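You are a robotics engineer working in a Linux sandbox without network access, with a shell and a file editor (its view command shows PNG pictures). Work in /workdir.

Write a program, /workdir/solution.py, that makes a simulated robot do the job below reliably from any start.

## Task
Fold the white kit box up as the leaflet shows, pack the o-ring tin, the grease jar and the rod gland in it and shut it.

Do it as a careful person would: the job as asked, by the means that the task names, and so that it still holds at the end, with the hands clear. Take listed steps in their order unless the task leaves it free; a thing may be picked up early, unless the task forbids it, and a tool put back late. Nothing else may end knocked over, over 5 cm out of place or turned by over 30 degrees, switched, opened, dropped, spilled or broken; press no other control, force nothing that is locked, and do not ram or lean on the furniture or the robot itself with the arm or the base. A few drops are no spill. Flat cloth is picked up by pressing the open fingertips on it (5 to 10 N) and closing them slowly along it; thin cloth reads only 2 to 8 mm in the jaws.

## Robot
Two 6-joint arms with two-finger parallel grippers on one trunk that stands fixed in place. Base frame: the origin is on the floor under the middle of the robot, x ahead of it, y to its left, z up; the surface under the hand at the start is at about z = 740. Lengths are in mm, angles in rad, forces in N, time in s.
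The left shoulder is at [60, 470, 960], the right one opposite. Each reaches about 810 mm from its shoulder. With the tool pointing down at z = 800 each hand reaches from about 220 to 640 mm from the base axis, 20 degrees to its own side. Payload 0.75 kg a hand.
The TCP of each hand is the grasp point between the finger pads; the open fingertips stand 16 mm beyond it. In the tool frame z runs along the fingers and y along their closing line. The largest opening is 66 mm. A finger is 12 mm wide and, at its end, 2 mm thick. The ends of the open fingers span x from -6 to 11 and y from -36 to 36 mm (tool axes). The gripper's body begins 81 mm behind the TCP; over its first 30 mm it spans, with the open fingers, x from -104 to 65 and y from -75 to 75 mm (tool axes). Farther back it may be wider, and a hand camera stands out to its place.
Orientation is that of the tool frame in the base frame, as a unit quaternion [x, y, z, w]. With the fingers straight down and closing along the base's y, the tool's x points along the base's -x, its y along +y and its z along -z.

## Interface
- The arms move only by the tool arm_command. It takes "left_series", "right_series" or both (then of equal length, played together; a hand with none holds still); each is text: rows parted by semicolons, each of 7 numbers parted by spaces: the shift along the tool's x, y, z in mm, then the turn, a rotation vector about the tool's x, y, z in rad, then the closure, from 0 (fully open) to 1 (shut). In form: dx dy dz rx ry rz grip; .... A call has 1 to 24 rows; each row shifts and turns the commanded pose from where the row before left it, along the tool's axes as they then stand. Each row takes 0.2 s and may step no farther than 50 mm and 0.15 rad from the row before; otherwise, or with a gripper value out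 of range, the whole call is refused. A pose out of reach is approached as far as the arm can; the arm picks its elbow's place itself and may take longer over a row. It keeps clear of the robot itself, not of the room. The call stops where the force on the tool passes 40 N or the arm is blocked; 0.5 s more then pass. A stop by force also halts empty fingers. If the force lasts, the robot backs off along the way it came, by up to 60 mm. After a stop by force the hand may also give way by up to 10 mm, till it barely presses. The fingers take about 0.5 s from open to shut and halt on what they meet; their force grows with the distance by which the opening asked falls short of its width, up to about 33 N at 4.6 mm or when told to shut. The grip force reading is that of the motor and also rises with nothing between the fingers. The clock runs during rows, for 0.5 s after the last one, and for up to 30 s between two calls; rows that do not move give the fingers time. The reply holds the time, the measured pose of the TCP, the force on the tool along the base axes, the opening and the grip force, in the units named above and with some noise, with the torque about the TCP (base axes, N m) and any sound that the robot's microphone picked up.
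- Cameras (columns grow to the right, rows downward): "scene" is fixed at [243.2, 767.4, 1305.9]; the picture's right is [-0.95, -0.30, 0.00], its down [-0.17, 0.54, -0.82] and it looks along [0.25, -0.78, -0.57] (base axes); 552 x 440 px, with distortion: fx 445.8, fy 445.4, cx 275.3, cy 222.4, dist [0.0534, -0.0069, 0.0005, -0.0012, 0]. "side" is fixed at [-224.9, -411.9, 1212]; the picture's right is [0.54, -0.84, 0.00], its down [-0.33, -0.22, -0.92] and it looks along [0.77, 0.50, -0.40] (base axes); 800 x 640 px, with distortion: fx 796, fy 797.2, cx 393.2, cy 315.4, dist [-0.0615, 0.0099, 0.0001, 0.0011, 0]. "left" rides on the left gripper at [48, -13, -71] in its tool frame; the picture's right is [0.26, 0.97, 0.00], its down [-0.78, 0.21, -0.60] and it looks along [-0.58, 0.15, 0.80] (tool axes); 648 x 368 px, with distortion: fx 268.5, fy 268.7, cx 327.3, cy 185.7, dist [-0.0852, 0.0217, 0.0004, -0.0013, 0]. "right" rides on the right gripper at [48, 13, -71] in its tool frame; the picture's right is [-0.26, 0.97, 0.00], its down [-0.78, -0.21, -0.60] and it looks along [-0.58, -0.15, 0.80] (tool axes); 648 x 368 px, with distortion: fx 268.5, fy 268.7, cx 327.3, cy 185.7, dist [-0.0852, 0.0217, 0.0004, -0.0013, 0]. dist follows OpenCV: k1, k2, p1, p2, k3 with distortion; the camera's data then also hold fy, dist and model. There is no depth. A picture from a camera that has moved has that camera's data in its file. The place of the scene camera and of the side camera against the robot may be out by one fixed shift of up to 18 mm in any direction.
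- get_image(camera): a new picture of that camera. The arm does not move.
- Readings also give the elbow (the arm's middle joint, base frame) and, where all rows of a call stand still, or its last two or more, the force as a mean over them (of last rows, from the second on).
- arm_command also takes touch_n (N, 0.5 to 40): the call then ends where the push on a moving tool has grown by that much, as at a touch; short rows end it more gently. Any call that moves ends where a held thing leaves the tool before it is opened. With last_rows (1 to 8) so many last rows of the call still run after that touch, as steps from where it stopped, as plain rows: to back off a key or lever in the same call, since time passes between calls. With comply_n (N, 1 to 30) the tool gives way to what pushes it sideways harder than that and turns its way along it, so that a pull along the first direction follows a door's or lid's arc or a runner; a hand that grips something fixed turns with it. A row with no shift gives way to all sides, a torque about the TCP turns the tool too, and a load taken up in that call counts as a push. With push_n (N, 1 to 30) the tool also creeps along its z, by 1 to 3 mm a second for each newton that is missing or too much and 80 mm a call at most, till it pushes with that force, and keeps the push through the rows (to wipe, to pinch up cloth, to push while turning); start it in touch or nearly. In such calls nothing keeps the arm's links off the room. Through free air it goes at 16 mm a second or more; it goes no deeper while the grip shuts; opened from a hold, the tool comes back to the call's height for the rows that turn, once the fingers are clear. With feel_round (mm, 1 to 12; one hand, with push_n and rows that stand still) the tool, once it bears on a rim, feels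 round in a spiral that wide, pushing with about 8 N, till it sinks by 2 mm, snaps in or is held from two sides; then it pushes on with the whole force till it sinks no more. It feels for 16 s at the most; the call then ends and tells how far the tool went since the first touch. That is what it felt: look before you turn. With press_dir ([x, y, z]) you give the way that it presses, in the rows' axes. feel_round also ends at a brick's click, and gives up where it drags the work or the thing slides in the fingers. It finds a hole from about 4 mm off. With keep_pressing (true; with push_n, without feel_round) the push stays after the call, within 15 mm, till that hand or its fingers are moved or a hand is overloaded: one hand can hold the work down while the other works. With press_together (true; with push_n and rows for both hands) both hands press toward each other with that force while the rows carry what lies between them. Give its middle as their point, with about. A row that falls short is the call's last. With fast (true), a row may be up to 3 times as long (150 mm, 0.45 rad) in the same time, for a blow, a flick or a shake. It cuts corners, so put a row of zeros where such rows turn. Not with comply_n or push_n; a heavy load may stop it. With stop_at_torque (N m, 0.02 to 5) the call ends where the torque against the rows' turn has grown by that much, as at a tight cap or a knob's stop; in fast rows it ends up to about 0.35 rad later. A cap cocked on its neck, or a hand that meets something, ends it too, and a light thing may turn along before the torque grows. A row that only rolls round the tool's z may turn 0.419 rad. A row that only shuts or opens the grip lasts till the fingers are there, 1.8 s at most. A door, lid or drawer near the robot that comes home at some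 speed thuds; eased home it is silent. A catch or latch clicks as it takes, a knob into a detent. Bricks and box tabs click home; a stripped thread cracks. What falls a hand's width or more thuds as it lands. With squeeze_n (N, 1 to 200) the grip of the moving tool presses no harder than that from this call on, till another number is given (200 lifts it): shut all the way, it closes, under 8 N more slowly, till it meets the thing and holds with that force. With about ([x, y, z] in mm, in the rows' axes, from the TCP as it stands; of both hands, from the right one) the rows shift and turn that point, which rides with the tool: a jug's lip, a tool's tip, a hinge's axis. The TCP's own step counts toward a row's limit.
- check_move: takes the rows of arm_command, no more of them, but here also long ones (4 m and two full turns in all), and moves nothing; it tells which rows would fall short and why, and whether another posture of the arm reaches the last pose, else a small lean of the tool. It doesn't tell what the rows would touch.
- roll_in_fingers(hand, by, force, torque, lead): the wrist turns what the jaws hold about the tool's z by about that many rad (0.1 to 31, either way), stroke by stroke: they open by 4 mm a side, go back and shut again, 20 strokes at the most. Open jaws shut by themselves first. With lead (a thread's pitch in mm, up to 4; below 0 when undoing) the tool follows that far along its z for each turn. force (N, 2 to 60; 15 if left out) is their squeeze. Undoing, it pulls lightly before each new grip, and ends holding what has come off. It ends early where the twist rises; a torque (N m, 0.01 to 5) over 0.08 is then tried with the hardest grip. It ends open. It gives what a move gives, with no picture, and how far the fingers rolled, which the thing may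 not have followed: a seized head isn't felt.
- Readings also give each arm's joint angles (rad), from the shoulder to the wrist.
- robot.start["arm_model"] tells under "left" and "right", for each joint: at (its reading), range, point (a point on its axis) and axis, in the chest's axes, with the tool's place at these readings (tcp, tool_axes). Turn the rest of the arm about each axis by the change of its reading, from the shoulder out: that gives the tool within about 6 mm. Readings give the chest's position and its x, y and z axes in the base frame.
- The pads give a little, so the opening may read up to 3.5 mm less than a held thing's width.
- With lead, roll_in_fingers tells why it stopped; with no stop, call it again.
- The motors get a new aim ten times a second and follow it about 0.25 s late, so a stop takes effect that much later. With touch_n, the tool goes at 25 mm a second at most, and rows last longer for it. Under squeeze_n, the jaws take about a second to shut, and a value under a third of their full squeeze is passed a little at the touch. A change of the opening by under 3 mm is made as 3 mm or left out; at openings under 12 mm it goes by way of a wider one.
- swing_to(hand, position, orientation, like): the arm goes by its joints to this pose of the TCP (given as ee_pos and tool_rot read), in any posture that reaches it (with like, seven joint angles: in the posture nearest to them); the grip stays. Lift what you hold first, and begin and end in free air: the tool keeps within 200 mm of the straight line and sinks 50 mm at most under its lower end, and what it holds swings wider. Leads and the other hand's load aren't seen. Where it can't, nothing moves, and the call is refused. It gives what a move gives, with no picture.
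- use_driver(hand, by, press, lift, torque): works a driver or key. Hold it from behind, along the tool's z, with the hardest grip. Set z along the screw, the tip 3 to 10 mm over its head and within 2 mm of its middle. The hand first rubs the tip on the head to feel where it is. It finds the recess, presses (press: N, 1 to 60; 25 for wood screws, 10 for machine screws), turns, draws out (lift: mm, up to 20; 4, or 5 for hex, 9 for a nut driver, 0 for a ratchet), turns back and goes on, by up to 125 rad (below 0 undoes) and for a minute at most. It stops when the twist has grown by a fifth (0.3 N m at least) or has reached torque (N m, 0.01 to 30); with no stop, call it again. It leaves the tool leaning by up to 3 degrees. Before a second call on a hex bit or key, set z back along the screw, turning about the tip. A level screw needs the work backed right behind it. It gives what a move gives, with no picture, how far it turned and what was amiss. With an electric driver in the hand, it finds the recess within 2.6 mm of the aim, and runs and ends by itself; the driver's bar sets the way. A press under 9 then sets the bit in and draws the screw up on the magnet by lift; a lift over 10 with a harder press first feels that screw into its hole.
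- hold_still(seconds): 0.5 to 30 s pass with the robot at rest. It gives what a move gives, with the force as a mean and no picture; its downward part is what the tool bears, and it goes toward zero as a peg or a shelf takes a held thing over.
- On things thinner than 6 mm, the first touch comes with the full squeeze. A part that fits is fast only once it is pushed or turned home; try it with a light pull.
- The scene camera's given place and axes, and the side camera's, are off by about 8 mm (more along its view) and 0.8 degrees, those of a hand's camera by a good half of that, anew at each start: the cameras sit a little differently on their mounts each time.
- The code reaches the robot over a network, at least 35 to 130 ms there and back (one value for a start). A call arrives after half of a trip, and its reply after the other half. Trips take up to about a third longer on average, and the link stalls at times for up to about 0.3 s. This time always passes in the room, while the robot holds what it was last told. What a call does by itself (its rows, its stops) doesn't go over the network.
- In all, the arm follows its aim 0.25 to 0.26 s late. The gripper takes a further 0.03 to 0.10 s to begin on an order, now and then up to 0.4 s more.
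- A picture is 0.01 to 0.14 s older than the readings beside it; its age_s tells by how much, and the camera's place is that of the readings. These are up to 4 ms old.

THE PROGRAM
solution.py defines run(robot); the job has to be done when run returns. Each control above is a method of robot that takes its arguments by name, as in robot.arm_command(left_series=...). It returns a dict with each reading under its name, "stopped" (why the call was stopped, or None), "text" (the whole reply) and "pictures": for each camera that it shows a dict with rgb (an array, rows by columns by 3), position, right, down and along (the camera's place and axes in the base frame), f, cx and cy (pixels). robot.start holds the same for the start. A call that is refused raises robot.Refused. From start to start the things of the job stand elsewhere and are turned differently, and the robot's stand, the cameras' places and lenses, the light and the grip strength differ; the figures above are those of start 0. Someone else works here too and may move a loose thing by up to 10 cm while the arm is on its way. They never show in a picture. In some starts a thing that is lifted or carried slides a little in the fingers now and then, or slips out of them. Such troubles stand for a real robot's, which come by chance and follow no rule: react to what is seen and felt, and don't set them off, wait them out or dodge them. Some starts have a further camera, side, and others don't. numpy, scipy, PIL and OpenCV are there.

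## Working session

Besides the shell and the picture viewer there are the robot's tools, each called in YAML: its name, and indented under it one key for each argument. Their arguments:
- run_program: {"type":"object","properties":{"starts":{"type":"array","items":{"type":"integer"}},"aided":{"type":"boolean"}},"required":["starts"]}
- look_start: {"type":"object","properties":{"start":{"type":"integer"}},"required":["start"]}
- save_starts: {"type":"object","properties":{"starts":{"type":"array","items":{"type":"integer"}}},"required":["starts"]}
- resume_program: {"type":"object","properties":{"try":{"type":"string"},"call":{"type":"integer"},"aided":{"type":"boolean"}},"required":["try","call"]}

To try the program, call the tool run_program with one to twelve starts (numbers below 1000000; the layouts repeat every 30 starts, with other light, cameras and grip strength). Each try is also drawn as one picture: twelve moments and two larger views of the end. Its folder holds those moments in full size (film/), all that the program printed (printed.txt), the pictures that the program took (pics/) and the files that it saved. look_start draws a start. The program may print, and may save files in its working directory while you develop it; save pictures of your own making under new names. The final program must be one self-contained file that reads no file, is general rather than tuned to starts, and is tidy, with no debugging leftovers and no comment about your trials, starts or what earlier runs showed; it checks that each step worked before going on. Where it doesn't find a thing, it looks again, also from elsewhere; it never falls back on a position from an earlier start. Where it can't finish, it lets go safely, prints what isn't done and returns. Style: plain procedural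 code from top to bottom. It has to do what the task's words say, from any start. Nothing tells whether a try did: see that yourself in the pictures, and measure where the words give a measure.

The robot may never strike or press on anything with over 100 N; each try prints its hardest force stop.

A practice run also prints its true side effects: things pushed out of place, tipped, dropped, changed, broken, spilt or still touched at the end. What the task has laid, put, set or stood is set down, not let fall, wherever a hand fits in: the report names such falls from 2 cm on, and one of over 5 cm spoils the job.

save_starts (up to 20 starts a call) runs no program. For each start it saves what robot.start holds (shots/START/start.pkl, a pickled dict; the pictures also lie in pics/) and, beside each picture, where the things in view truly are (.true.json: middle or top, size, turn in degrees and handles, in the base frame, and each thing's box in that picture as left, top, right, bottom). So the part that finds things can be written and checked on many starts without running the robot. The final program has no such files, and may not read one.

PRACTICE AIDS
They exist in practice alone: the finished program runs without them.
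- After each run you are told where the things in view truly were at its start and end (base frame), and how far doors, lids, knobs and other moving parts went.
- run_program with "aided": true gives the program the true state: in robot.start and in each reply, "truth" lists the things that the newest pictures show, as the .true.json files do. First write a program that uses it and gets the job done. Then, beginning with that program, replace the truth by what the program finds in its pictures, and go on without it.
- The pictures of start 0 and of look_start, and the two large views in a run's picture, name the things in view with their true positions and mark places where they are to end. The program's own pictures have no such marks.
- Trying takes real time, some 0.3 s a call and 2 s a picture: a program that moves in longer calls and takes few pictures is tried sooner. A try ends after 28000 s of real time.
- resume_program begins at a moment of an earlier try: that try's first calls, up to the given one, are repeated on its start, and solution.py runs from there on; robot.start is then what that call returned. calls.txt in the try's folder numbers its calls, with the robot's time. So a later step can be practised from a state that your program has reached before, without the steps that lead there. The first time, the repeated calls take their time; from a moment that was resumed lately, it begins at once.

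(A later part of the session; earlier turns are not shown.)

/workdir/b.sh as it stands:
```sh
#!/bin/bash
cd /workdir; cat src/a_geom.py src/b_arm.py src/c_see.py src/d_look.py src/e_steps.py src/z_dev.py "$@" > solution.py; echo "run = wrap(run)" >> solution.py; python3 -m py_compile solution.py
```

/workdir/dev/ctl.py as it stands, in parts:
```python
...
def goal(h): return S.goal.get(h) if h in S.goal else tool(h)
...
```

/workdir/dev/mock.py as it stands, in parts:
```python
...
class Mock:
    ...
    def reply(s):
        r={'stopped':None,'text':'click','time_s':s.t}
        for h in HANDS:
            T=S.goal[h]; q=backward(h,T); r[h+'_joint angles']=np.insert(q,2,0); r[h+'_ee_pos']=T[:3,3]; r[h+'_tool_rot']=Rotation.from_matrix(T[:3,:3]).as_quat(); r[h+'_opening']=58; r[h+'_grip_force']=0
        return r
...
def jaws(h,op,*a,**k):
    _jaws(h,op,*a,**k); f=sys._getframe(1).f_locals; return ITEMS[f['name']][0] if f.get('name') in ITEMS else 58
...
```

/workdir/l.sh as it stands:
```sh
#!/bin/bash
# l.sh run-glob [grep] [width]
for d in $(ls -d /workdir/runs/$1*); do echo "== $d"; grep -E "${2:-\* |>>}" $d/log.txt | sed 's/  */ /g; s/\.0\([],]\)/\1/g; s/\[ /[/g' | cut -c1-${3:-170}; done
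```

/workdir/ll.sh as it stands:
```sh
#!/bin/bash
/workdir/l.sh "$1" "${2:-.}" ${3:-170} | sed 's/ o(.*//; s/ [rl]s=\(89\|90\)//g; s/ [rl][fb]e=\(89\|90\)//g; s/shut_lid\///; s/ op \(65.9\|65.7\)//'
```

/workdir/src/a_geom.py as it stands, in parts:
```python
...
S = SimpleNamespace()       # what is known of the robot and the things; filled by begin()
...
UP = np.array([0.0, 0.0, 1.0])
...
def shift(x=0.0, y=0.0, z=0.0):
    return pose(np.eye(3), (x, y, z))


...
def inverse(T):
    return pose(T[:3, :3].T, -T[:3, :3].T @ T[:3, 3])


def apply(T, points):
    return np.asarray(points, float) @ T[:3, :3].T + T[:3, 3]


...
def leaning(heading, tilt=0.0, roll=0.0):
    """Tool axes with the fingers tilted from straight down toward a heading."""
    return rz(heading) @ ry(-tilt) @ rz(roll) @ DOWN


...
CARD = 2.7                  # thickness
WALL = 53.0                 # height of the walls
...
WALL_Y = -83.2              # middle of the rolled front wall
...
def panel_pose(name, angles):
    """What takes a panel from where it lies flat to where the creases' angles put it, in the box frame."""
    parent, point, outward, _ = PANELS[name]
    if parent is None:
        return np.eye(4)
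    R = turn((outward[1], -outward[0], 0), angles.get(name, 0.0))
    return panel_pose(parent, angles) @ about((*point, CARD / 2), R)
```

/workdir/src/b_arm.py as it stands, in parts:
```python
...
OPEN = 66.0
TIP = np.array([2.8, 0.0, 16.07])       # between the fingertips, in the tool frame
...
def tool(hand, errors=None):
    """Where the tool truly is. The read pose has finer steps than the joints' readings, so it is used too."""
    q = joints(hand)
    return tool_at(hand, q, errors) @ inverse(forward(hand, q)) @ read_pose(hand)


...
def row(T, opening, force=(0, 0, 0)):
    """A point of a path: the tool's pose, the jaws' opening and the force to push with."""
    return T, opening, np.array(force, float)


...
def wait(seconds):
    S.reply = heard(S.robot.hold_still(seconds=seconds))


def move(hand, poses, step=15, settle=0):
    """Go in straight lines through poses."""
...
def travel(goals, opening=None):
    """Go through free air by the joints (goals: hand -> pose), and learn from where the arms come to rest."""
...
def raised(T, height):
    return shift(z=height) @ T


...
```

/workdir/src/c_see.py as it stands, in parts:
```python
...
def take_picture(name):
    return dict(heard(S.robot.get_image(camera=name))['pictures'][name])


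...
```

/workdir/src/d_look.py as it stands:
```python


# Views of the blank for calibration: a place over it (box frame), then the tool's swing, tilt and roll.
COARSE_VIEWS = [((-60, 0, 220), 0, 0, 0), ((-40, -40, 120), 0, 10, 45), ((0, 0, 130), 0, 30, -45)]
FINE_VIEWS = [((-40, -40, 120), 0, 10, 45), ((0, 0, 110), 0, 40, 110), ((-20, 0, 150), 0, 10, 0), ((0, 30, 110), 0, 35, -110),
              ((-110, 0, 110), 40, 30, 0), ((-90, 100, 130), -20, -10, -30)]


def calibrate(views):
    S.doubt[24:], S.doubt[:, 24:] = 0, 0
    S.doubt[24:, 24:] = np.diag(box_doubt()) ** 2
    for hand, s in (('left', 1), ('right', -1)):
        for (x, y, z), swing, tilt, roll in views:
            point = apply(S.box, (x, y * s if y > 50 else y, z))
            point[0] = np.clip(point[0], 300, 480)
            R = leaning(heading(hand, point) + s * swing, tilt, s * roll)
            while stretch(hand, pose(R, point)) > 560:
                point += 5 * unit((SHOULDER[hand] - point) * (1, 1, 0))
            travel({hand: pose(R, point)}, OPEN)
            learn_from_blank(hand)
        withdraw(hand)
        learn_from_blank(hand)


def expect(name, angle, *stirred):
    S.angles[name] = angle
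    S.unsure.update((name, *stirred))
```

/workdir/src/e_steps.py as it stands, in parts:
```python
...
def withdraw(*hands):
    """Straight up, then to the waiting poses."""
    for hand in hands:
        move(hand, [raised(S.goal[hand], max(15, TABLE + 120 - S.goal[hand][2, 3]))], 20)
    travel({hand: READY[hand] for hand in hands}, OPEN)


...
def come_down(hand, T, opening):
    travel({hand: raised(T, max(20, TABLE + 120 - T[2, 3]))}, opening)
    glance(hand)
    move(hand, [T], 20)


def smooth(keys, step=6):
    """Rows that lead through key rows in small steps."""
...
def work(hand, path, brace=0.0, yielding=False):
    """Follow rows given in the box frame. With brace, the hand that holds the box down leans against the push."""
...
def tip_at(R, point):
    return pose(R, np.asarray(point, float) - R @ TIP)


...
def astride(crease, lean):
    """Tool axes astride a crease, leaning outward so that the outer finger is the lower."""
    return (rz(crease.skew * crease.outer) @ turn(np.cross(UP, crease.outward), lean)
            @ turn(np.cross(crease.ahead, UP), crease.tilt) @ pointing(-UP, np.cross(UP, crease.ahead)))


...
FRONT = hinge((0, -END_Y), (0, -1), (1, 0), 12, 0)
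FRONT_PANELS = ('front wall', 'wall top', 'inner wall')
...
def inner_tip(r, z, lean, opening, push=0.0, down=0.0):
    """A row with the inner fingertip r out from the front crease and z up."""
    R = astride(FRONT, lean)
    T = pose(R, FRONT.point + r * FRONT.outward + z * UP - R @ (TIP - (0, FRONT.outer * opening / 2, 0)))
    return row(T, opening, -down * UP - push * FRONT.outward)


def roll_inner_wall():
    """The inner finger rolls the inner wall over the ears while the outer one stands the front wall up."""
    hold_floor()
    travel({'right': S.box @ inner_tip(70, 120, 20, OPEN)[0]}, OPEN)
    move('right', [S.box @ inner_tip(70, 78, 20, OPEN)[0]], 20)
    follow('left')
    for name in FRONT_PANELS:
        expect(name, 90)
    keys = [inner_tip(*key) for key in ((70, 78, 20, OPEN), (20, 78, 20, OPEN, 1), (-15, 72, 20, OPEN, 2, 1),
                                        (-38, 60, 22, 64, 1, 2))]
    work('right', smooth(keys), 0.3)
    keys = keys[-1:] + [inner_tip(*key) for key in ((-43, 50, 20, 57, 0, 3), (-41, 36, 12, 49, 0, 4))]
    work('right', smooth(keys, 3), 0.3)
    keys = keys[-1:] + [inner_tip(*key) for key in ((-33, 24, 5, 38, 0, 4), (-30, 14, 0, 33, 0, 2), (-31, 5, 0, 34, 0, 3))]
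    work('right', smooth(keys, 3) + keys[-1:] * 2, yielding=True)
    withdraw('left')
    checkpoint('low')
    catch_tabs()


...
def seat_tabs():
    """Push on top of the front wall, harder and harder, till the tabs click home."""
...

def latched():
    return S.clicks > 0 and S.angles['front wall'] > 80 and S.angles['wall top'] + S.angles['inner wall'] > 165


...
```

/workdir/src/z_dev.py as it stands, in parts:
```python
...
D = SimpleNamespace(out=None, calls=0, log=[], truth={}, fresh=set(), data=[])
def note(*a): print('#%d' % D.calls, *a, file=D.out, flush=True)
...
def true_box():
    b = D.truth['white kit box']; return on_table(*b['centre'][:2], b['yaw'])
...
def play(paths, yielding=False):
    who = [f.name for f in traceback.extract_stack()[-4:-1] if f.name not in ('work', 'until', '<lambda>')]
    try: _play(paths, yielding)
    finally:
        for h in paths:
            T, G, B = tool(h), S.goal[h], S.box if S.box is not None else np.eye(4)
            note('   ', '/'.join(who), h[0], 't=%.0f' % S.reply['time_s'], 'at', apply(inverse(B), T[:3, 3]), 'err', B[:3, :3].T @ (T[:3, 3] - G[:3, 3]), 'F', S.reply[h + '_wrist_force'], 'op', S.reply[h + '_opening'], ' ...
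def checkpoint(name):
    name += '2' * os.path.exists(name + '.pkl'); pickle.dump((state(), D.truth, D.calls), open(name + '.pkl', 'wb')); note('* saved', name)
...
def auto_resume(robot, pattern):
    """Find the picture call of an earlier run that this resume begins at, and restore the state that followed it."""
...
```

```bash
cd /workdir && cat > src/x.py <<'E'

def tabs(tag):
    D.fresh = set(); take_picture('scene')
    if not all(n in D.fresh for n in FRONT_PANELS): take_picture('left')
    a = {n: D.truth[n]['now'] for n in FRONT_PANELS}
    T = inverse(true_box()) @ tool('right')
    note('* tabs', tag, list(a.values()), 'tab', apply(panel_pose('inner wall', a), (0, -201.4, 1.35))[1:], 'op', S.reply['right_opening'], S.reply['right_grip_force'], 'tip', apply(T, TIP), 'F', S.reply['right_wrist_force'], S.clicks, all(n in D.fresh for n in FRONT_PANELS))
def run(robot):
    auto_resume(robot, '069_start5')
    tabs('start')
    keys = [inner_tip(-57, 5, 0, OPEN), inner_tip(-24, 5, 0, 34)]
    come_down('right', raised(S.box @ keys[0][0], 62), OPEN)
    move('right', [S.box @ keys[0][0]], 8)
    work('right', smooth(keys, 2), yielding=True)
    jaws('right', 0, 6); tabs('hard')
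    for sq in (14, 8, 5, 3):
        jaws('right', 0, 6, squeeze_n=sq); tabs(sq)
    jaws('right', 26, squeeze_n=200); tabs('open')
    jaws('right', 0, 6, squeeze_n=2); tabs('slow')
    wait(3); tabs('slow')
    jaws('right', 26, squeeze_n=200); tabs('open')
    S.box = true_box()
    move('right', [S.box @ tip_at(astride(FRONT, 0), (0, WALL_Y, 25))], 4, 1); tabs('up')
    jaws('right', 0, 6, squeeze_n=7); tabs('slow')
    for z in (22, 19, 16, 13, 10):
        work('right', [row(tip_at(astride(FRONT, 0), (0, WALL_Y, z)), 0)] * 2, yielding=True); tabs(z)
    jaws('right', 40, squeeze_n=200); tabs('open')
E
./b.sh src/y_truth.py src/x.py
```

```text
(no output)
```

resume_program:
  try: "069_start5"
  call: 488
  aided: true

```text
start 5: the program ran to its end; ended at 848 s after 40 calls; force stops 0; side effects: kit box front is still touched; kit box inner is still touched; picture: runs/073_start5/film.png
truly, at the start (base frame, mm): white kit box middle [413.0, 46.0, 741.0], turned -23.0 degrees; o-ring tin middle [331.0, -240.0, 751.0], turned 60.0 degrees; white kit box inside top [413.0, 48.0, 743.0], turned -23.0 degrees; grease jar middle [575.0, -118.0, 752.0], turned -82.0 degrees; rod gland middle [534.0, -320.0, 751.0], turned -17.0 degrees; white kit box left side middle [300.0, 95.0, 741.0], turned to 0.0 degrees (shut 90.0, open 0.0); white kit box front wall middle [368.0, -58.0, 741.0], turned to -0.0 degrees (shut 90.0, open 0.0); white kit box left front ear middle [255.0, -8.0, 741.0], turned to -0.0 degrees (shut 90.0, open 0.0); white kit box back wall middle [458.0, 150.0, 741.0], turned to -0.0 degrees (shut 90.0, open 0.0); white kit box left back ear middle [344.0, 198.0, 741.0], turned to 0.0 degrees (shut 90.0, open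 0.0); white kit box wall top middle [356.0, -85.0, 741.0], turned to -0.0 degrees (shut 90.0, open 0.0); white kit box inner wall middle [344.0, -112.0, 741.0], turned to -0.0 degrees (shut 90.0, open 0.0); white kit box right side middle [526.0, -3.0, 741.0], turned to 0.0 degrees (shut 90.0, open 0.0); white kit box right front ear middle [481.0, -106.0, 741.0], turned to -0.0 degrees (shut 90.0, open 0.0); white kit box right back ear middle [570.0, 101.0, 741.0], turned to 0.0 degrees (shut 90.0, open 0.0); white kit box lid middle [500.0, 249.0, 741.0], turned to 0.0 degrees (shut 90.0, open 0.0)
truly, at the end (base frame, mm): white kit box middle [360.0, 26.0, 741.0], turned 2.0 degrees; o-ring tin middle [334.0, -261.0, 751.0], turned 87.0 degrees; white kit box inside top [360.0, 28.0, 743.0], turned 2.0 degrees; grease jar middle [455.0, -266.0, 752.0], turned -53.0 degrees; rod gland middle [534.0, -320.0, 751.0], turned -17.0 degrees; white kit box inner wall middle [363.0, -41.0, 779.0], turned to 75.4 degrees (shut 90.0, open 0.0); white kit box front wall middle [364.0, -63.0, 768.0], turned to 85.8 degrees (shut 90.0, open 0.0); white kit box wall top middle [364.0, -61.0, 796.0], turned to 65.4 degrees (shut 90.0, open 0.0); white kit box left side middle [264.0, 22.0, 768.0], turned to 89.7 degrees (shut 90.0, open 0.0); white kit box right side middle [456.0, 30.0, 768.0], turned to 91.2 degrees (shut 90.0, open 0.0); white kit box left back ear middle [290.0, 106.0, 768.0], turned to 89.3 degrees (shut 90.0, open 0.0); white kit box right back ear middle [423.0, 112.0, 767.0], turned to 88.9 degrees (shut 90.0, open 0.0); white kit box back wall middle [356.0, 139.0, 741.0], turned to -0.0 degrees (shut 90.0, open 0.0); white kit box lid middle [351.0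, 247.0, 741.0], turned to 0.0 degrees (shut 90.0, open 0.0); white kit box left lid wing middle [238.0, 245.0, 742.0], turned to 0.2 degrees (shut 90.0, open 0.0); white kit box right lid wing middle [463.0, 255.0, 742.0], turned to 0.2 degrees (shut 90.0, open 0.0)
truly, parts that move: white kit box left side turns from 90 (shut) to 0 (open) degrees: 0 at the start, 0 to 90 on the way, 89.7 at the end; white kit box front wall turns from 90 (shut) to 0 (open) degrees: -0 at the start, -0 to 90 on the way, 85.8 at the end; white kit box left front ear turns from 90 (shut) to 0 (open) degrees: -0 at the start, -0 to 89.6 on the way, 89.5 at the end; white kit box back wall turns from 90 (shut) to 0 (open) degrees: -0 at the start, -0.3 to 1.4 on the way, -0 at the end; white kit box left back ear turns from 90 (shut) to 0 (open) degrees: 0 at the start, 0 to 89.6 on the way, 89.3 at the end; white kit box wall top turns from 90 (shut) to 0 (open) degrees: -0 at the start, -0 to 73.3 on the way, 65.4 at the end; white kit box inner wall turns from 90 (shut) to 0 (open) degrees: -0 at the start, -0 to 109.3 on the way, 75.4 at the end; white kit box right side turns from 90 (shut) to 0 (open) degrees: 0 at the start, 0 to 91.3 on the way, 91.2 at the end
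```

```bash
cd /workdir && ./ll.sh 073_start5 '\* tabs|>>' 200
```

```text
== /workdir/runs/073_start5
#489 * tabs start [89.6, 70.2, 106.5] tab [-76.9 1.7] op 66.0 0.0 tip [-84.1 -254.6 250. ] F [9, 10.5, 3.5] 0 True
#496 * tabs hard [90, 70.9, 109.3] tab [-80.3 1.5] op 8.1 32.6 tip [-0.1 -82.9 5.9] F [2.7, 3.8, -1.1] 0 True
#498 * tabs 14 [90, 70.9, 109.2] tab [-80.2 1.5] op 8.4 14.5 tip [-0.8 -82.9 6.2] F [6.9, 14.3, 0] 0 True
#500 * tabs 8 [89.9, 70.9, 109.2] tab [-80.2 1.5] op 8.7 7.6 tip [-0.7 -83. 6.4] F [7.6, 12.5, 0] 0 True
#502 * tabs 5 [89.9, 70.9, 109.2] tab [-80.2 1.5] op 8.7 7.6 tip [-0.5 -83.1 6.4] F [6.1, 12.4, 0.9] 0 True
#504 * tabs 3 [89.9, 71.2, 108.9] tab [-80.2 1.5] op 9.0 4.0 tip [-0.3 -82.9 6.7] F [5.2, 9.1, -0.2] 0 True
#506 * tabs open [88.2, 69.4, 90.9] tab [-61.7 5.7] op 26.4 0.6 tip [-0.6 -75.1 7.1] F [2, 2.9, -0.5] 0 True
#508 * tabs slow [88.2, 69.4, 90.7] tab [-61.5 5.8] op 26.4 1.1 tip [-0.5 -75. 7.6] F [2.1, 2.8, -0.8] 0 True
#510 * tabs slow [88.2, 69.4, 90.6] tab [-61.5 5.8] op 26.7 1.6 tip [-0.5 -74.6 8.3] F [4.5, 5.6, -0.4] 0 True
#512 * tabs open [88.2, 69.4, 90.6] tab [-61.5 5.8] op 26.7 1.4 tip [-0.5 -74.6 8.5] F [3.6, 5.4, -0.1] 0 True
#514 * tabs up [88.3, 69.2, 91.3] tab [-61.9 5.6] op 24.8 1.1 tip [0.3 -74.5 23.8] F [6.1, 9.2, -7.2] 0 True
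#516 * tabs slow [89.2, 73.3, 98.6] tab [-72.2 2. ] op 14.9 7.2 tip [-0.1 -79. 24.5] F [7.1, 12.4, 0.3] 0 True
#518 * tabs 22 [89.2, 73.2, 98.8] tab [-72.3 2. ] op 14.9 6.6 tip [0.1 -79.8 18.1] F [0.1, 1.1, 4.9] 0 True
#520 * tabs 19 [89.2, 73.2, 98.9] tab [-72.4 2. ] op 14.9 6.5 tip [0.2 -79.8 16.3] F [-0.4, -1, 5.3] 0 True
#522 * tabs 16 [89.2, 73.1, 99] tab [-72.4 2. ] op 14.9 6.6 tip [0.3 -79.8 14.6] F [-1.7, -2, 8.1] 0 True
#524 * tabs 13 [89.2, 73, 99.1] tab [-72.4 2. ] op 14.9 6.6 tip [0.9 -80.4 14.6] F [-3.6, -3.6, 11.5] 0 True
#526 * tabs 10 [89.2, 73, 99.1] tab [-72.4 2. ] op 14.9 7.1 tip [-0.8 -79.9 14.7] F [-2.8, -3.5, 12.9] 0 True
#528 * tabs open [85.8, 65.4, 75.4] tab [-46.6 17.5] op 40.0 0.7 tip [1. -69. 9.1] F [-0.9, -0.2, 4] 0 True
```

```bash
cd /workdir && python3 - <<'E'
s=open('src/x.py').read()
s=s[:s.index('def run(robot):')]+'''def run(robot):
    auto_resume(robot, '06[29]_start*')
    tabs('start')
    keys = [inner_tip(-57, 12, 0, OPEN), inner_tip(-24, 12, 0, 34)]
    come_down('right', raised(S.box @ keys[0][0], 55), OPEN)
    move('right', [S.box @ keys[0][0]], 8)
    work('right', smooth(keys, 2), yielding=True)
    def at(z, w, f=0): return row(tip_at(astride(FRONT, 0), (0, WALL_Y, z)), w, -f * UP)
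    work('right', [at(12, w) for w in (31, 28, 25, 22, 19)], yielding=True); tabs('19')
    work('right', [at(z, w) for z, w in zip(np.linspace(12, 7, 12), np.linspace(18, 7, 12))], yielding=True); tabs('7')
    for z, w, f in ((6, 7, 3), (5, 7, 6), (4, 7, 10), (4, 7, 14)):
        work('right', [at(z, w, f)] * 2, yielding=True); tabs(f)
    work('right', [at(4, 7, 0)] * 2, yielding=True)
    jaws('right', 40, squeeze_n=200); tabs('open')
'''
open('src/x.py','w').write(s)
E
./b.sh src/y_truth.py src/x.py
```

```text
(no output)
```

resume_program:
  try: "069_start5"
  call: 488
  aided: true

```text
start 5: the program ran to its end; ended at 830 s after 21 calls; force stops 0; side effects: kit box is still touched; picture: runs/074_start5/film.png
truly, at the start (base frame, mm): white kit box middle [413.0, 46.0, 741.0], turned -23.0 degrees; o-ring tin middle [331.0, -240.0, 751.0], turned 60.0 degrees; white kit box inside top [413.0, 48.0, 743.0], turned -23.0 degrees; grease jar middle [575.0, -118.0, 752.0], turned -82.0 degrees; rod gland middle [534.0, -320.0, 751.0], turned -17.0 degrees; white kit box left side middle [300.0, 95.0, 741.0], turned to 0.0 degrees (shut 90.0, open 0.0); white kit box front wall middle [368.0, -58.0, 741.0], turned to -0.0 degrees (shut 90.0, open 0.0); white kit box left front ear middle [255.0, -8.0, 741.0], turned to -0.0 degrees (shut 90.0, open 0.0); white kit box back wall middle [458.0, 150.0, 741.0], turned to -0.0 degrees (shut 90.0, open 0.0); white kit box left back ear middle [344.0, 198.0, 741.0], turned to 0.0 degrees (shut 90.0, open 0.0); white kit box wall top middle [356.0, -85.0, 741.0], turned to -0.0 degrees (shut 90.0, open 0.0); white kit box inner wall middle [344.0, -112.0, 741.0], turned to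 -0.0 degrees (shut 90.0, open 0.0); white kit box right side middle [526.0, -3.0, 741.0], turned to 0.0 degrees (shut 90.0, open 0.0); white kit box right front ear middle [481.0, -106.0, 741.0], turned to -0.0 degrees (shut 90.0, open 0.0); white kit box right back ear middle [570.0, 101.0, 741.0], turned to 0.0 degrees (shut 90.0, open 0.0); white kit box lid middle [500.0, 249.0, 741.0], turned to 0.0 degrees (shut 90.0, open 0.0)
truly, at the end (base frame, mm): white kit box middle [359.0, 53.0, 741.0], turned 2.0 degrees; o-ring tin middle [334.0, -261.0, 751.0], turned 87.0 degrees; white kit box inside top [359.0, 55.0, 743.0], turned 2.0 degrees; grease jar middle [455.0, -266.0, 752.0], turned -53.0 degrees; rod gland middle [534.0, -320.0, 751.0], turned -17.0 degrees; white kit box front wall middle [362.0, -33.0, 768.0], turned to 89.6 degrees (shut 90.0, open 0.0); white kit box inner wall middle [362.0, -26.0, 770.0], turned to 100.4 degrees (shut 90.0, open 0.0); white kit box wall top middle [362.0, -30.0, 795.0], turned to 78.7 degrees (shut 90.0, open 0.0); white kit box left front ear middle [295.0, -33.0, 768.0], turned to 89.6 degrees (shut 90.0, open 0.0); white kit box left side middle [262.0, 50.0, 768.0], turned to 89.9 degrees (shut 90.0, open 0.0); white kit box right side middle [455.0, 57.0, 768.0], turned to 91.3 degrees (shut 90.0, open 0.0); white kit box left back ear middle [288.0, 134.0, 768.0], turned to 89.4 degrees (shut 90.0, open 0.0); white kit box right back ear middle [422.0, 140.0, 767.0], turned to 89.0 degrees (shut 90.0, open 0.0); white kit box back wall middle [354.0, 167.0, 741.0], turned to 0.0 degrees (shut 90.0, open 0.0); white kit box lid middle [350.0, 275.0, 741.0], turned to -0.0 degrees (shut 90.0, open 0.0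); white kit box lid flap middle [346.0, 378.0, 742.0], turned to 0.2 degrees (shut 90.0, open 0.0)
truly, parts that move: white kit box left side turns from 90 (shut) to 0 (open) degrees: 0 at the start, 0 to 90 on the way, 89.9 at the end; white kit box front wall turns from 90 (shut) to 0 (open) degrees: -0 at the start, -0 to 89.9 on the way, 89.6 at the end; white kit box left front ear turns from 90 (shut) to 0 (open) degrees: -0 at the start, -0 to 89.6 on the way, 89.6 at the end; white kit box back wall turns from 90 (shut) to 0 (open) degrees: -0 at the start, -0.2 to -0 on the way, 0 at the end; white kit box left back ear turns from 90 (shut) to 0 (open) degrees: 0 at the start, 0 to 89.6 on the way, 89.4 at the end; white kit box wall top turns from 90 (shut) to 0 (open) degrees: -0 at the start, -0 to 78.8 on the way, 78.7 at the end; white kit box inner wall turns from 90 (shut) to 0 (open) degrees: -0 at the start, -0 to 109.3 on the way, 100.4 at the end; white kit box right side turns from 90 (shut) to 0 (open) degrees: 0 at the start, 0 to 91.3 on the way, 91.3 at the end
```

```bash
cd /workdir && ./ll.sh 074_start5 '\* tabs|>>' 200
```

```text
== /workdir/runs/074_start5
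#489 * tabs start [89.6, 70.2, 106.5] tab [-76.9 1.7] op 66.0 0.0 tip [-84.1 -254.6 250. ] F [9, 10.5, 3.5] 0 True
#496 * tabs 19 [89.6, 70.2, 106.5] tab [-76.9 1.7] op 18.9 0.1 tip [1.5 -83.4 13.2] F [8.9, 16.5, -6.6] 0 True
#498 * tabs 7 [89.9, 69.5, 109] tab [-78.7 1.7] op 9.9 13.8 tip [1.9 -81.9 7.2] F [5.4, 9.6, 9.5] 0 True
#500 * tabs 3 [89.9, 69.5, 109.1] tab [-78.8 1.7] op 9.9 13.6 tip [2. -82. 7.2] F [0.5, 2.3, 12.3] 0 True
#502 * tabs 6 [89.9, 69.4, 109.2] tab [-78.8 1.7] op 9.6 13.0 tip [2. -82.1 7.1] F [0.3, 1.9, 16.8] 0 True
#504 * tabs 10 [89.9, 69.4, 109.3] tab [-78.9 1.7] op 9.6 13.5 tip [2. -82.2 7. ] F [-3, -4.7, 20.2] 0 True
#506 * tabs 14 [89.7, 78.5, 101.9] tab [-80.2 0.7] op 9.0 10.6 tip [1.2 -83.1 4. ] F [5.2, 9.1, 22.8] 0 True
#509 * tabs open [89.6, 78.7, 100.4] tab [-79. 0.7] op 40.0 0.3 tip [1.6 -90.5 4. ] F [-6.6, -13, 4.8] 0 True
```

```bash
cd /workdir && python3 - <<'E'
s=open('src/x.py').read()
s=s[:s.index('def run(robot):')]+'''def run(robot):
    auto_resume(robot, '06[29]_start*')
    tabs('start')
    keys = [inner_tip(-57, 11, 0, OPEN), inner_tip(-24, 11, 0, 34)]
    come_down('right', raised(S.box @ keys[0][0], 55), OPEN)
    move('right', [S.box @ keys[0][0]], 8)
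    work('right', smooth(keys, 2), yielding=True)
    jaws('right', 0, 6); tabs('hard')
    jaws('right', 0, 6, squeeze_n=14); jaws('right', 0, 6, squeeze_n=8); tabs(8)
    S.box = S.box @ shift(y=apply(inverse(S.box) @ tool('right'), TIP)[1] - WALL_Y)
    def at(z, f=0): return row(tip_at(astride(FRONT, 0), (0, WALL_Y, z)), 0, -f * UP)
    for z, f in ((9, 3), (7, 6), (5, 9), (4, 12)):
        work('right', [at(z, f)] * 2, yielding=True); tabs(f)
    work('right', [at(4, 0)] * 2, yielding=True)
    jaws('right', 44, squeeze_n=200); tabs('open')
    move('right', [raised(S.goal['right'], 85)])
    seat_tabs(); tabs('end')
'''
open('src/x.py','w').write(s)
E
./b.sh src/y_truth.py src/x.py
```

```text
(no output)
```

resume_program:
  try: "069_start5"
  call: 488
  aided: true

```text
start 5: the program ran to its end; ended at 839 s after 27 calls; force stops 0; side effects: kit box front is still touched; picture: runs/075_start5/film.png
truly, at the start (base frame, mm): white kit box middle [413.0, 46.0, 741.0], turned -23.0 degrees; o-ring tin middle [331.0, -240.0, 751.0], turned 60.0 degrees; white kit box inside top [413.0, 48.0, 743.0], turned -23.0 degrees; grease jar middle [575.0, -118.0, 752.0], turned -82.0 degrees; rod gland middle [534.0, -320.0, 751.0], turned -17.0 degrees; white kit box left side middle [300.0, 95.0, 741.0], turned to 0.0 degrees (shut 90.0, open 0.0); white kit box front wall middle [368.0, -58.0, 741.0], turned to -0.0 degrees (shut 90.0, open 0.0); white kit box left front ear middle [255.0, -8.0, 741.0], turned to -0.0 degrees (shut 90.0, open 0.0); white kit box back wall middle [458.0, 150.0, 741.0], turned to -0.0 degrees (shut 90.0, open 0.0); white kit box left back ear middle [344.0, 198.0, 741.0], turned to 0.0 degrees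 (shut 90.0, open 0.0); white kit box wall top middle [356.0, -85.0, 741.0], turned to -0.0 degrees (shut 90.0, open 0.0); white kit box inner wall middle [344.0, -112.0, 741.0], turned to -0.0 degrees (shut 90.0, open 0.0); white kit box right side middle [526.0, -3.0, 741.0], turned to 0.0 degrees (shut 90.0, open 0.0); white kit box right front ear middle [481.0, -106.0, 741.0], turned to -0.0 degrees (shut 90.0, open 0.0); white kit box right back ear middle [570.0, 101.0, 741.0], turned to 0.0 degrees (shut 90.0, open 0.0); white kit box lid middle [500.0, 249.0, 741.0], turned to 0.0 degrees (shut 90.0, open 0.0)
truly, at the end (base frame, mm): white kit box middle [359.0, 61.0, 742.0], turned 2.0 degrees; o-ring tin middle [334.0, -261.0, 751.0], turned 87.0 degrees; white kit box inside top [359.0, 63.0, 743.0], turned 2.0 degrees; grease jar middle [455.0, -266.0, 752.0], turned -53.0 degrees; rod gland middle [534.0, -320.0, 751.0], turned -17.0 degrees; white kit box wall top middle [362.0, -22.0, 795.0], turned to 80.9 degrees (shut 90.0, open 0.0); white kit box inner wall middle [362.0, -19.0, 769.0], turned to 98.2 degrees (shut 90.0, open 0.0); white kit box front wall middle [362.0, -26.0, 768.0], turned to 89.6 degrees (shut 90.0, open 0.0); white kit box left front ear middle [294.0, -25.0, 769.0], turned to 89.6 degrees (shut 90.0, open 0.0); white kit box left side middle [262.0, 58.0, 768.0], turned to 88.8 degrees (shut 90.0, open 0.0); white kit box right side middle [455.0, 65.0, 768.0], turned to 91.3 degrees (shut 90.0, open 0.0); white kit box left back ear middle [288.0, 142.0, 769.0], turned to 89.3 degrees (shut 90.0, open 0.0); white kit box right back ear middle [422.0, 147.0, 767.0], turned to 88.9 degrees (shut 90.0, open 0.0); white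 kit box back wall middle [355.0, 174.0, 742.0], turned to -0.1 degrees (shut 90.0, open 0.0); white kit box lid middle [351.0, 282.0, 741.0], turned to 0.0 degrees (shut 90.0, open 0.0); white kit box lid flap middle [347.0, 386.0, 742.0], turned to 0.2 degrees (shut 90.0, open 0.0)
truly, parts that move: white kit box left side turns from 90 (shut) to 0 (open) degrees: 0 at the start, 0 to 90 on the way, 88.8 at the end; white kit box front wall turns from 90 (shut) to 0 (open) degrees: -0 at the start, -0 to 89.9 on the way, 89.6 at the end; white kit box left front ear turns from 90 (shut) to 0 (open) degrees: -0 at the start, -0 to 89.6 on the way, 89.6 at the end; white kit box back wall turns from 90 (shut) to 0 (open) degrees: -0 at the start, -0.8 to -0 on the way, -0.1 at the end; white kit box left back ear turns from 90 (shut) to 0 (open) degrees: 0 at the start, 0 to 89.6 on the way, 89.3 at the end; white kit box wall top turns from 90 (shut) to 0 (open) degrees: -0 at the start, -0 to 81.2 on the way, 80.9 at the end; white kit box inner wall turns from 90 (shut) to 0 (open) degrees: -0 at the start, -0 to 108.8 on the way, 98.2 at the end; white kit box right side turns from 90 (shut) to 0 (open) degrees: 0 at the start, 0 to 91.3 on the way, 91.3 at the end
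```

```bash
cd /workdir && ./ll.sh 075_start5 '\* tabs|>>|pressed' 200
```

```text
== /workdir/runs/075_start5
#489 * tabs start [89.6, 70.2, 106.5] tab [-76.9 1.7] op 66.0 0.0 tip [-84.1 -254.6 250. ] F [9, 10.5, 3.5] 0 True
#496 * tabs hard [89.9, 71.3, 108.8] tab [-80.2 1.5] op 8.1 32.5 tip [1.3 -83.1 11.9] F [5.3, 9.5, -0.3] 0 True
#499 * tabs 8 [89.9, 71.3, 108.8] tab [-80.2 1.5] op 8.7 7.6 tip [0.9 -83. 12.2] F [8.9, 14.3, 0.2] 0 True
#501 * tabs 3 [89.8, 76.5, 103.7] tab [-80.1 0.9] op 9.0 8.1 tip [1.3 -83.1 10.6] F [4.7, 8.3, 10.4] 0 True
#502 >> ['heard: click, click']
#503 * tabs 6 [89.7, 80.6, 99.8] tab [-80.2 0.4] op 9.3 8.5 tip [1.1 -83.4 8.1] F [-2.8, -5.3, 14.2] 2 True
#505 * tabs 9 [89.6, 81.2, 99.2] tab [-80.2 0.4] op 9.0 8.8 tip [0.5 -83.4 4.3] F [-3.1, -6.5, 16.2] 2 True
#507 * tabs 12 [89.6, 81.2, 99.2] tab [-80.2 0.4] op 9.0 7.8 tip [0.7 -83.3 4.1] F [5.4, 10, 21.3] 2 True
#510 * tabs open [89.5, 80.9, 98.2] tab [-78.9 0.4] op 43.7 0.0 tip [0.6 -95.7 3.8] F [-1.4, -1.3, 8.3] 2 True
#514 * pressed 9 2
#515 * tabs end [89.6, 80.9, 98.2] tab [-78.9 0.4] op 0.0 24.5 tip [-0.7 -92.9 54.1] F [-8.1, -12.6, 14] 2 True
```

```bash
cd /workdir && python3 - <<'E'
s=open('src/e_steps.py').read()
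old=s[s.index("    keys = keys[-1:] + [inner_tip(*key) for key in ((-33, 24, 5, 38, 0, 4)"):s.index("def latched():")]
new='''    keys = keys[-1:] + [inner_tip(*key) for key in ((-33, 24, 5, 38, 0, 4), (-30, 15, 0, 33, 0, 2), (-30, 12, 0, 33, 0, 1))]
    work('right', smooth(keys, 3) + keys[-1:] * 2, yielding=True)
    withdraw('left')
    checkpoint('low')
    catch_tabs()


def straddle_front_wall():
    """Come down round both layers of a front wall whose tabs are not home."""
    keys = [inner_tip(-57, 12, 0, OPEN), inner_tip(-24, 12, 0, 34)]
    come_down('right', raised(S.box @ keys[0][0], 55), OPEN)
    move('right', [S.box @ keys[0][0]], 8)
    work('right', smooth(keys, 2), yielding=True)
    catch_tabs()


def catch_tabs():
    """Pinch the two layers together and slide the eased jaws down them: that draws the tabs into the floor's slots."""
    for name in FRONT_PANELS:
        expect(name, 90)
    for _ in range(5):
        if jaws('right', 0, 6) < 11:
            break
        jaws('right', S.reply['right_opening'] + 5)
        wait(2)
    for squeeze in (14, 8):
        closed = jaws('right', 0, 6, squeeze_n=squeeze) < 11
    _, y, z = apply(inverse(S.box) @ tool('right'), TIP)
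    S.box = S.box @ shift(y=y - WALL_Y)
    note('* seat', closed, S.reply['right_opening'], S.reply['right_grip_force'], z)
    for down in (3, 6, 9, 12):
        if closed and not S.clicks:
            T = tip_at(astride(FRONT, 0), (0, WALL_Y, max(5, z - down * 0.7)))
            work('right', [row(T, 0, -down * UP)] * 2, yielding=True)
            note('* drawn', down, S.clicks)
    play({'right': [row(tool('right'), 0)] * 2}, yielding=True)
    jaws('right', 17, squeeze_n=200)
    move('right', [raised(S.goal['right'], 7)], 4, 1)
    jaws('right', OPEN)
    move('right', [raised(S.goal['right'], 75)])
    if closed:
        seat_tabs()
    withdraw('right')


def seat_tabs():
    """Push on top of the front wall, harder and harder, till the tabs are right home."""
    top = tip_at(leaning(90), (0, WALL_Y + 2, WALL + CARD + 1))
    travel({'right': S.box @ raised(top, 30)}, 0)
    work('right', [row(raised(top, z), 0) for z in (20, 12, 6, 3, 0)] + [row(top, 0, -4 * UP)])
    S.drift['right'][2] *= -0.7
    for down in (9, 13, 16, 19, 22):
        work('right', [row(top, 0, -down * UP)] * 2)
        note('* pressed', down, S.clicks)
        if (S.clicks and down >= 16) or np.linalg.norm(S.reply['right_wrist_force']) > 31:
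            break


'''
s=s.replace(old,new)
open('src/e_steps.py','w').write(s)
E
./b.sh src/y_truth.py
```

```text
(no output)
```

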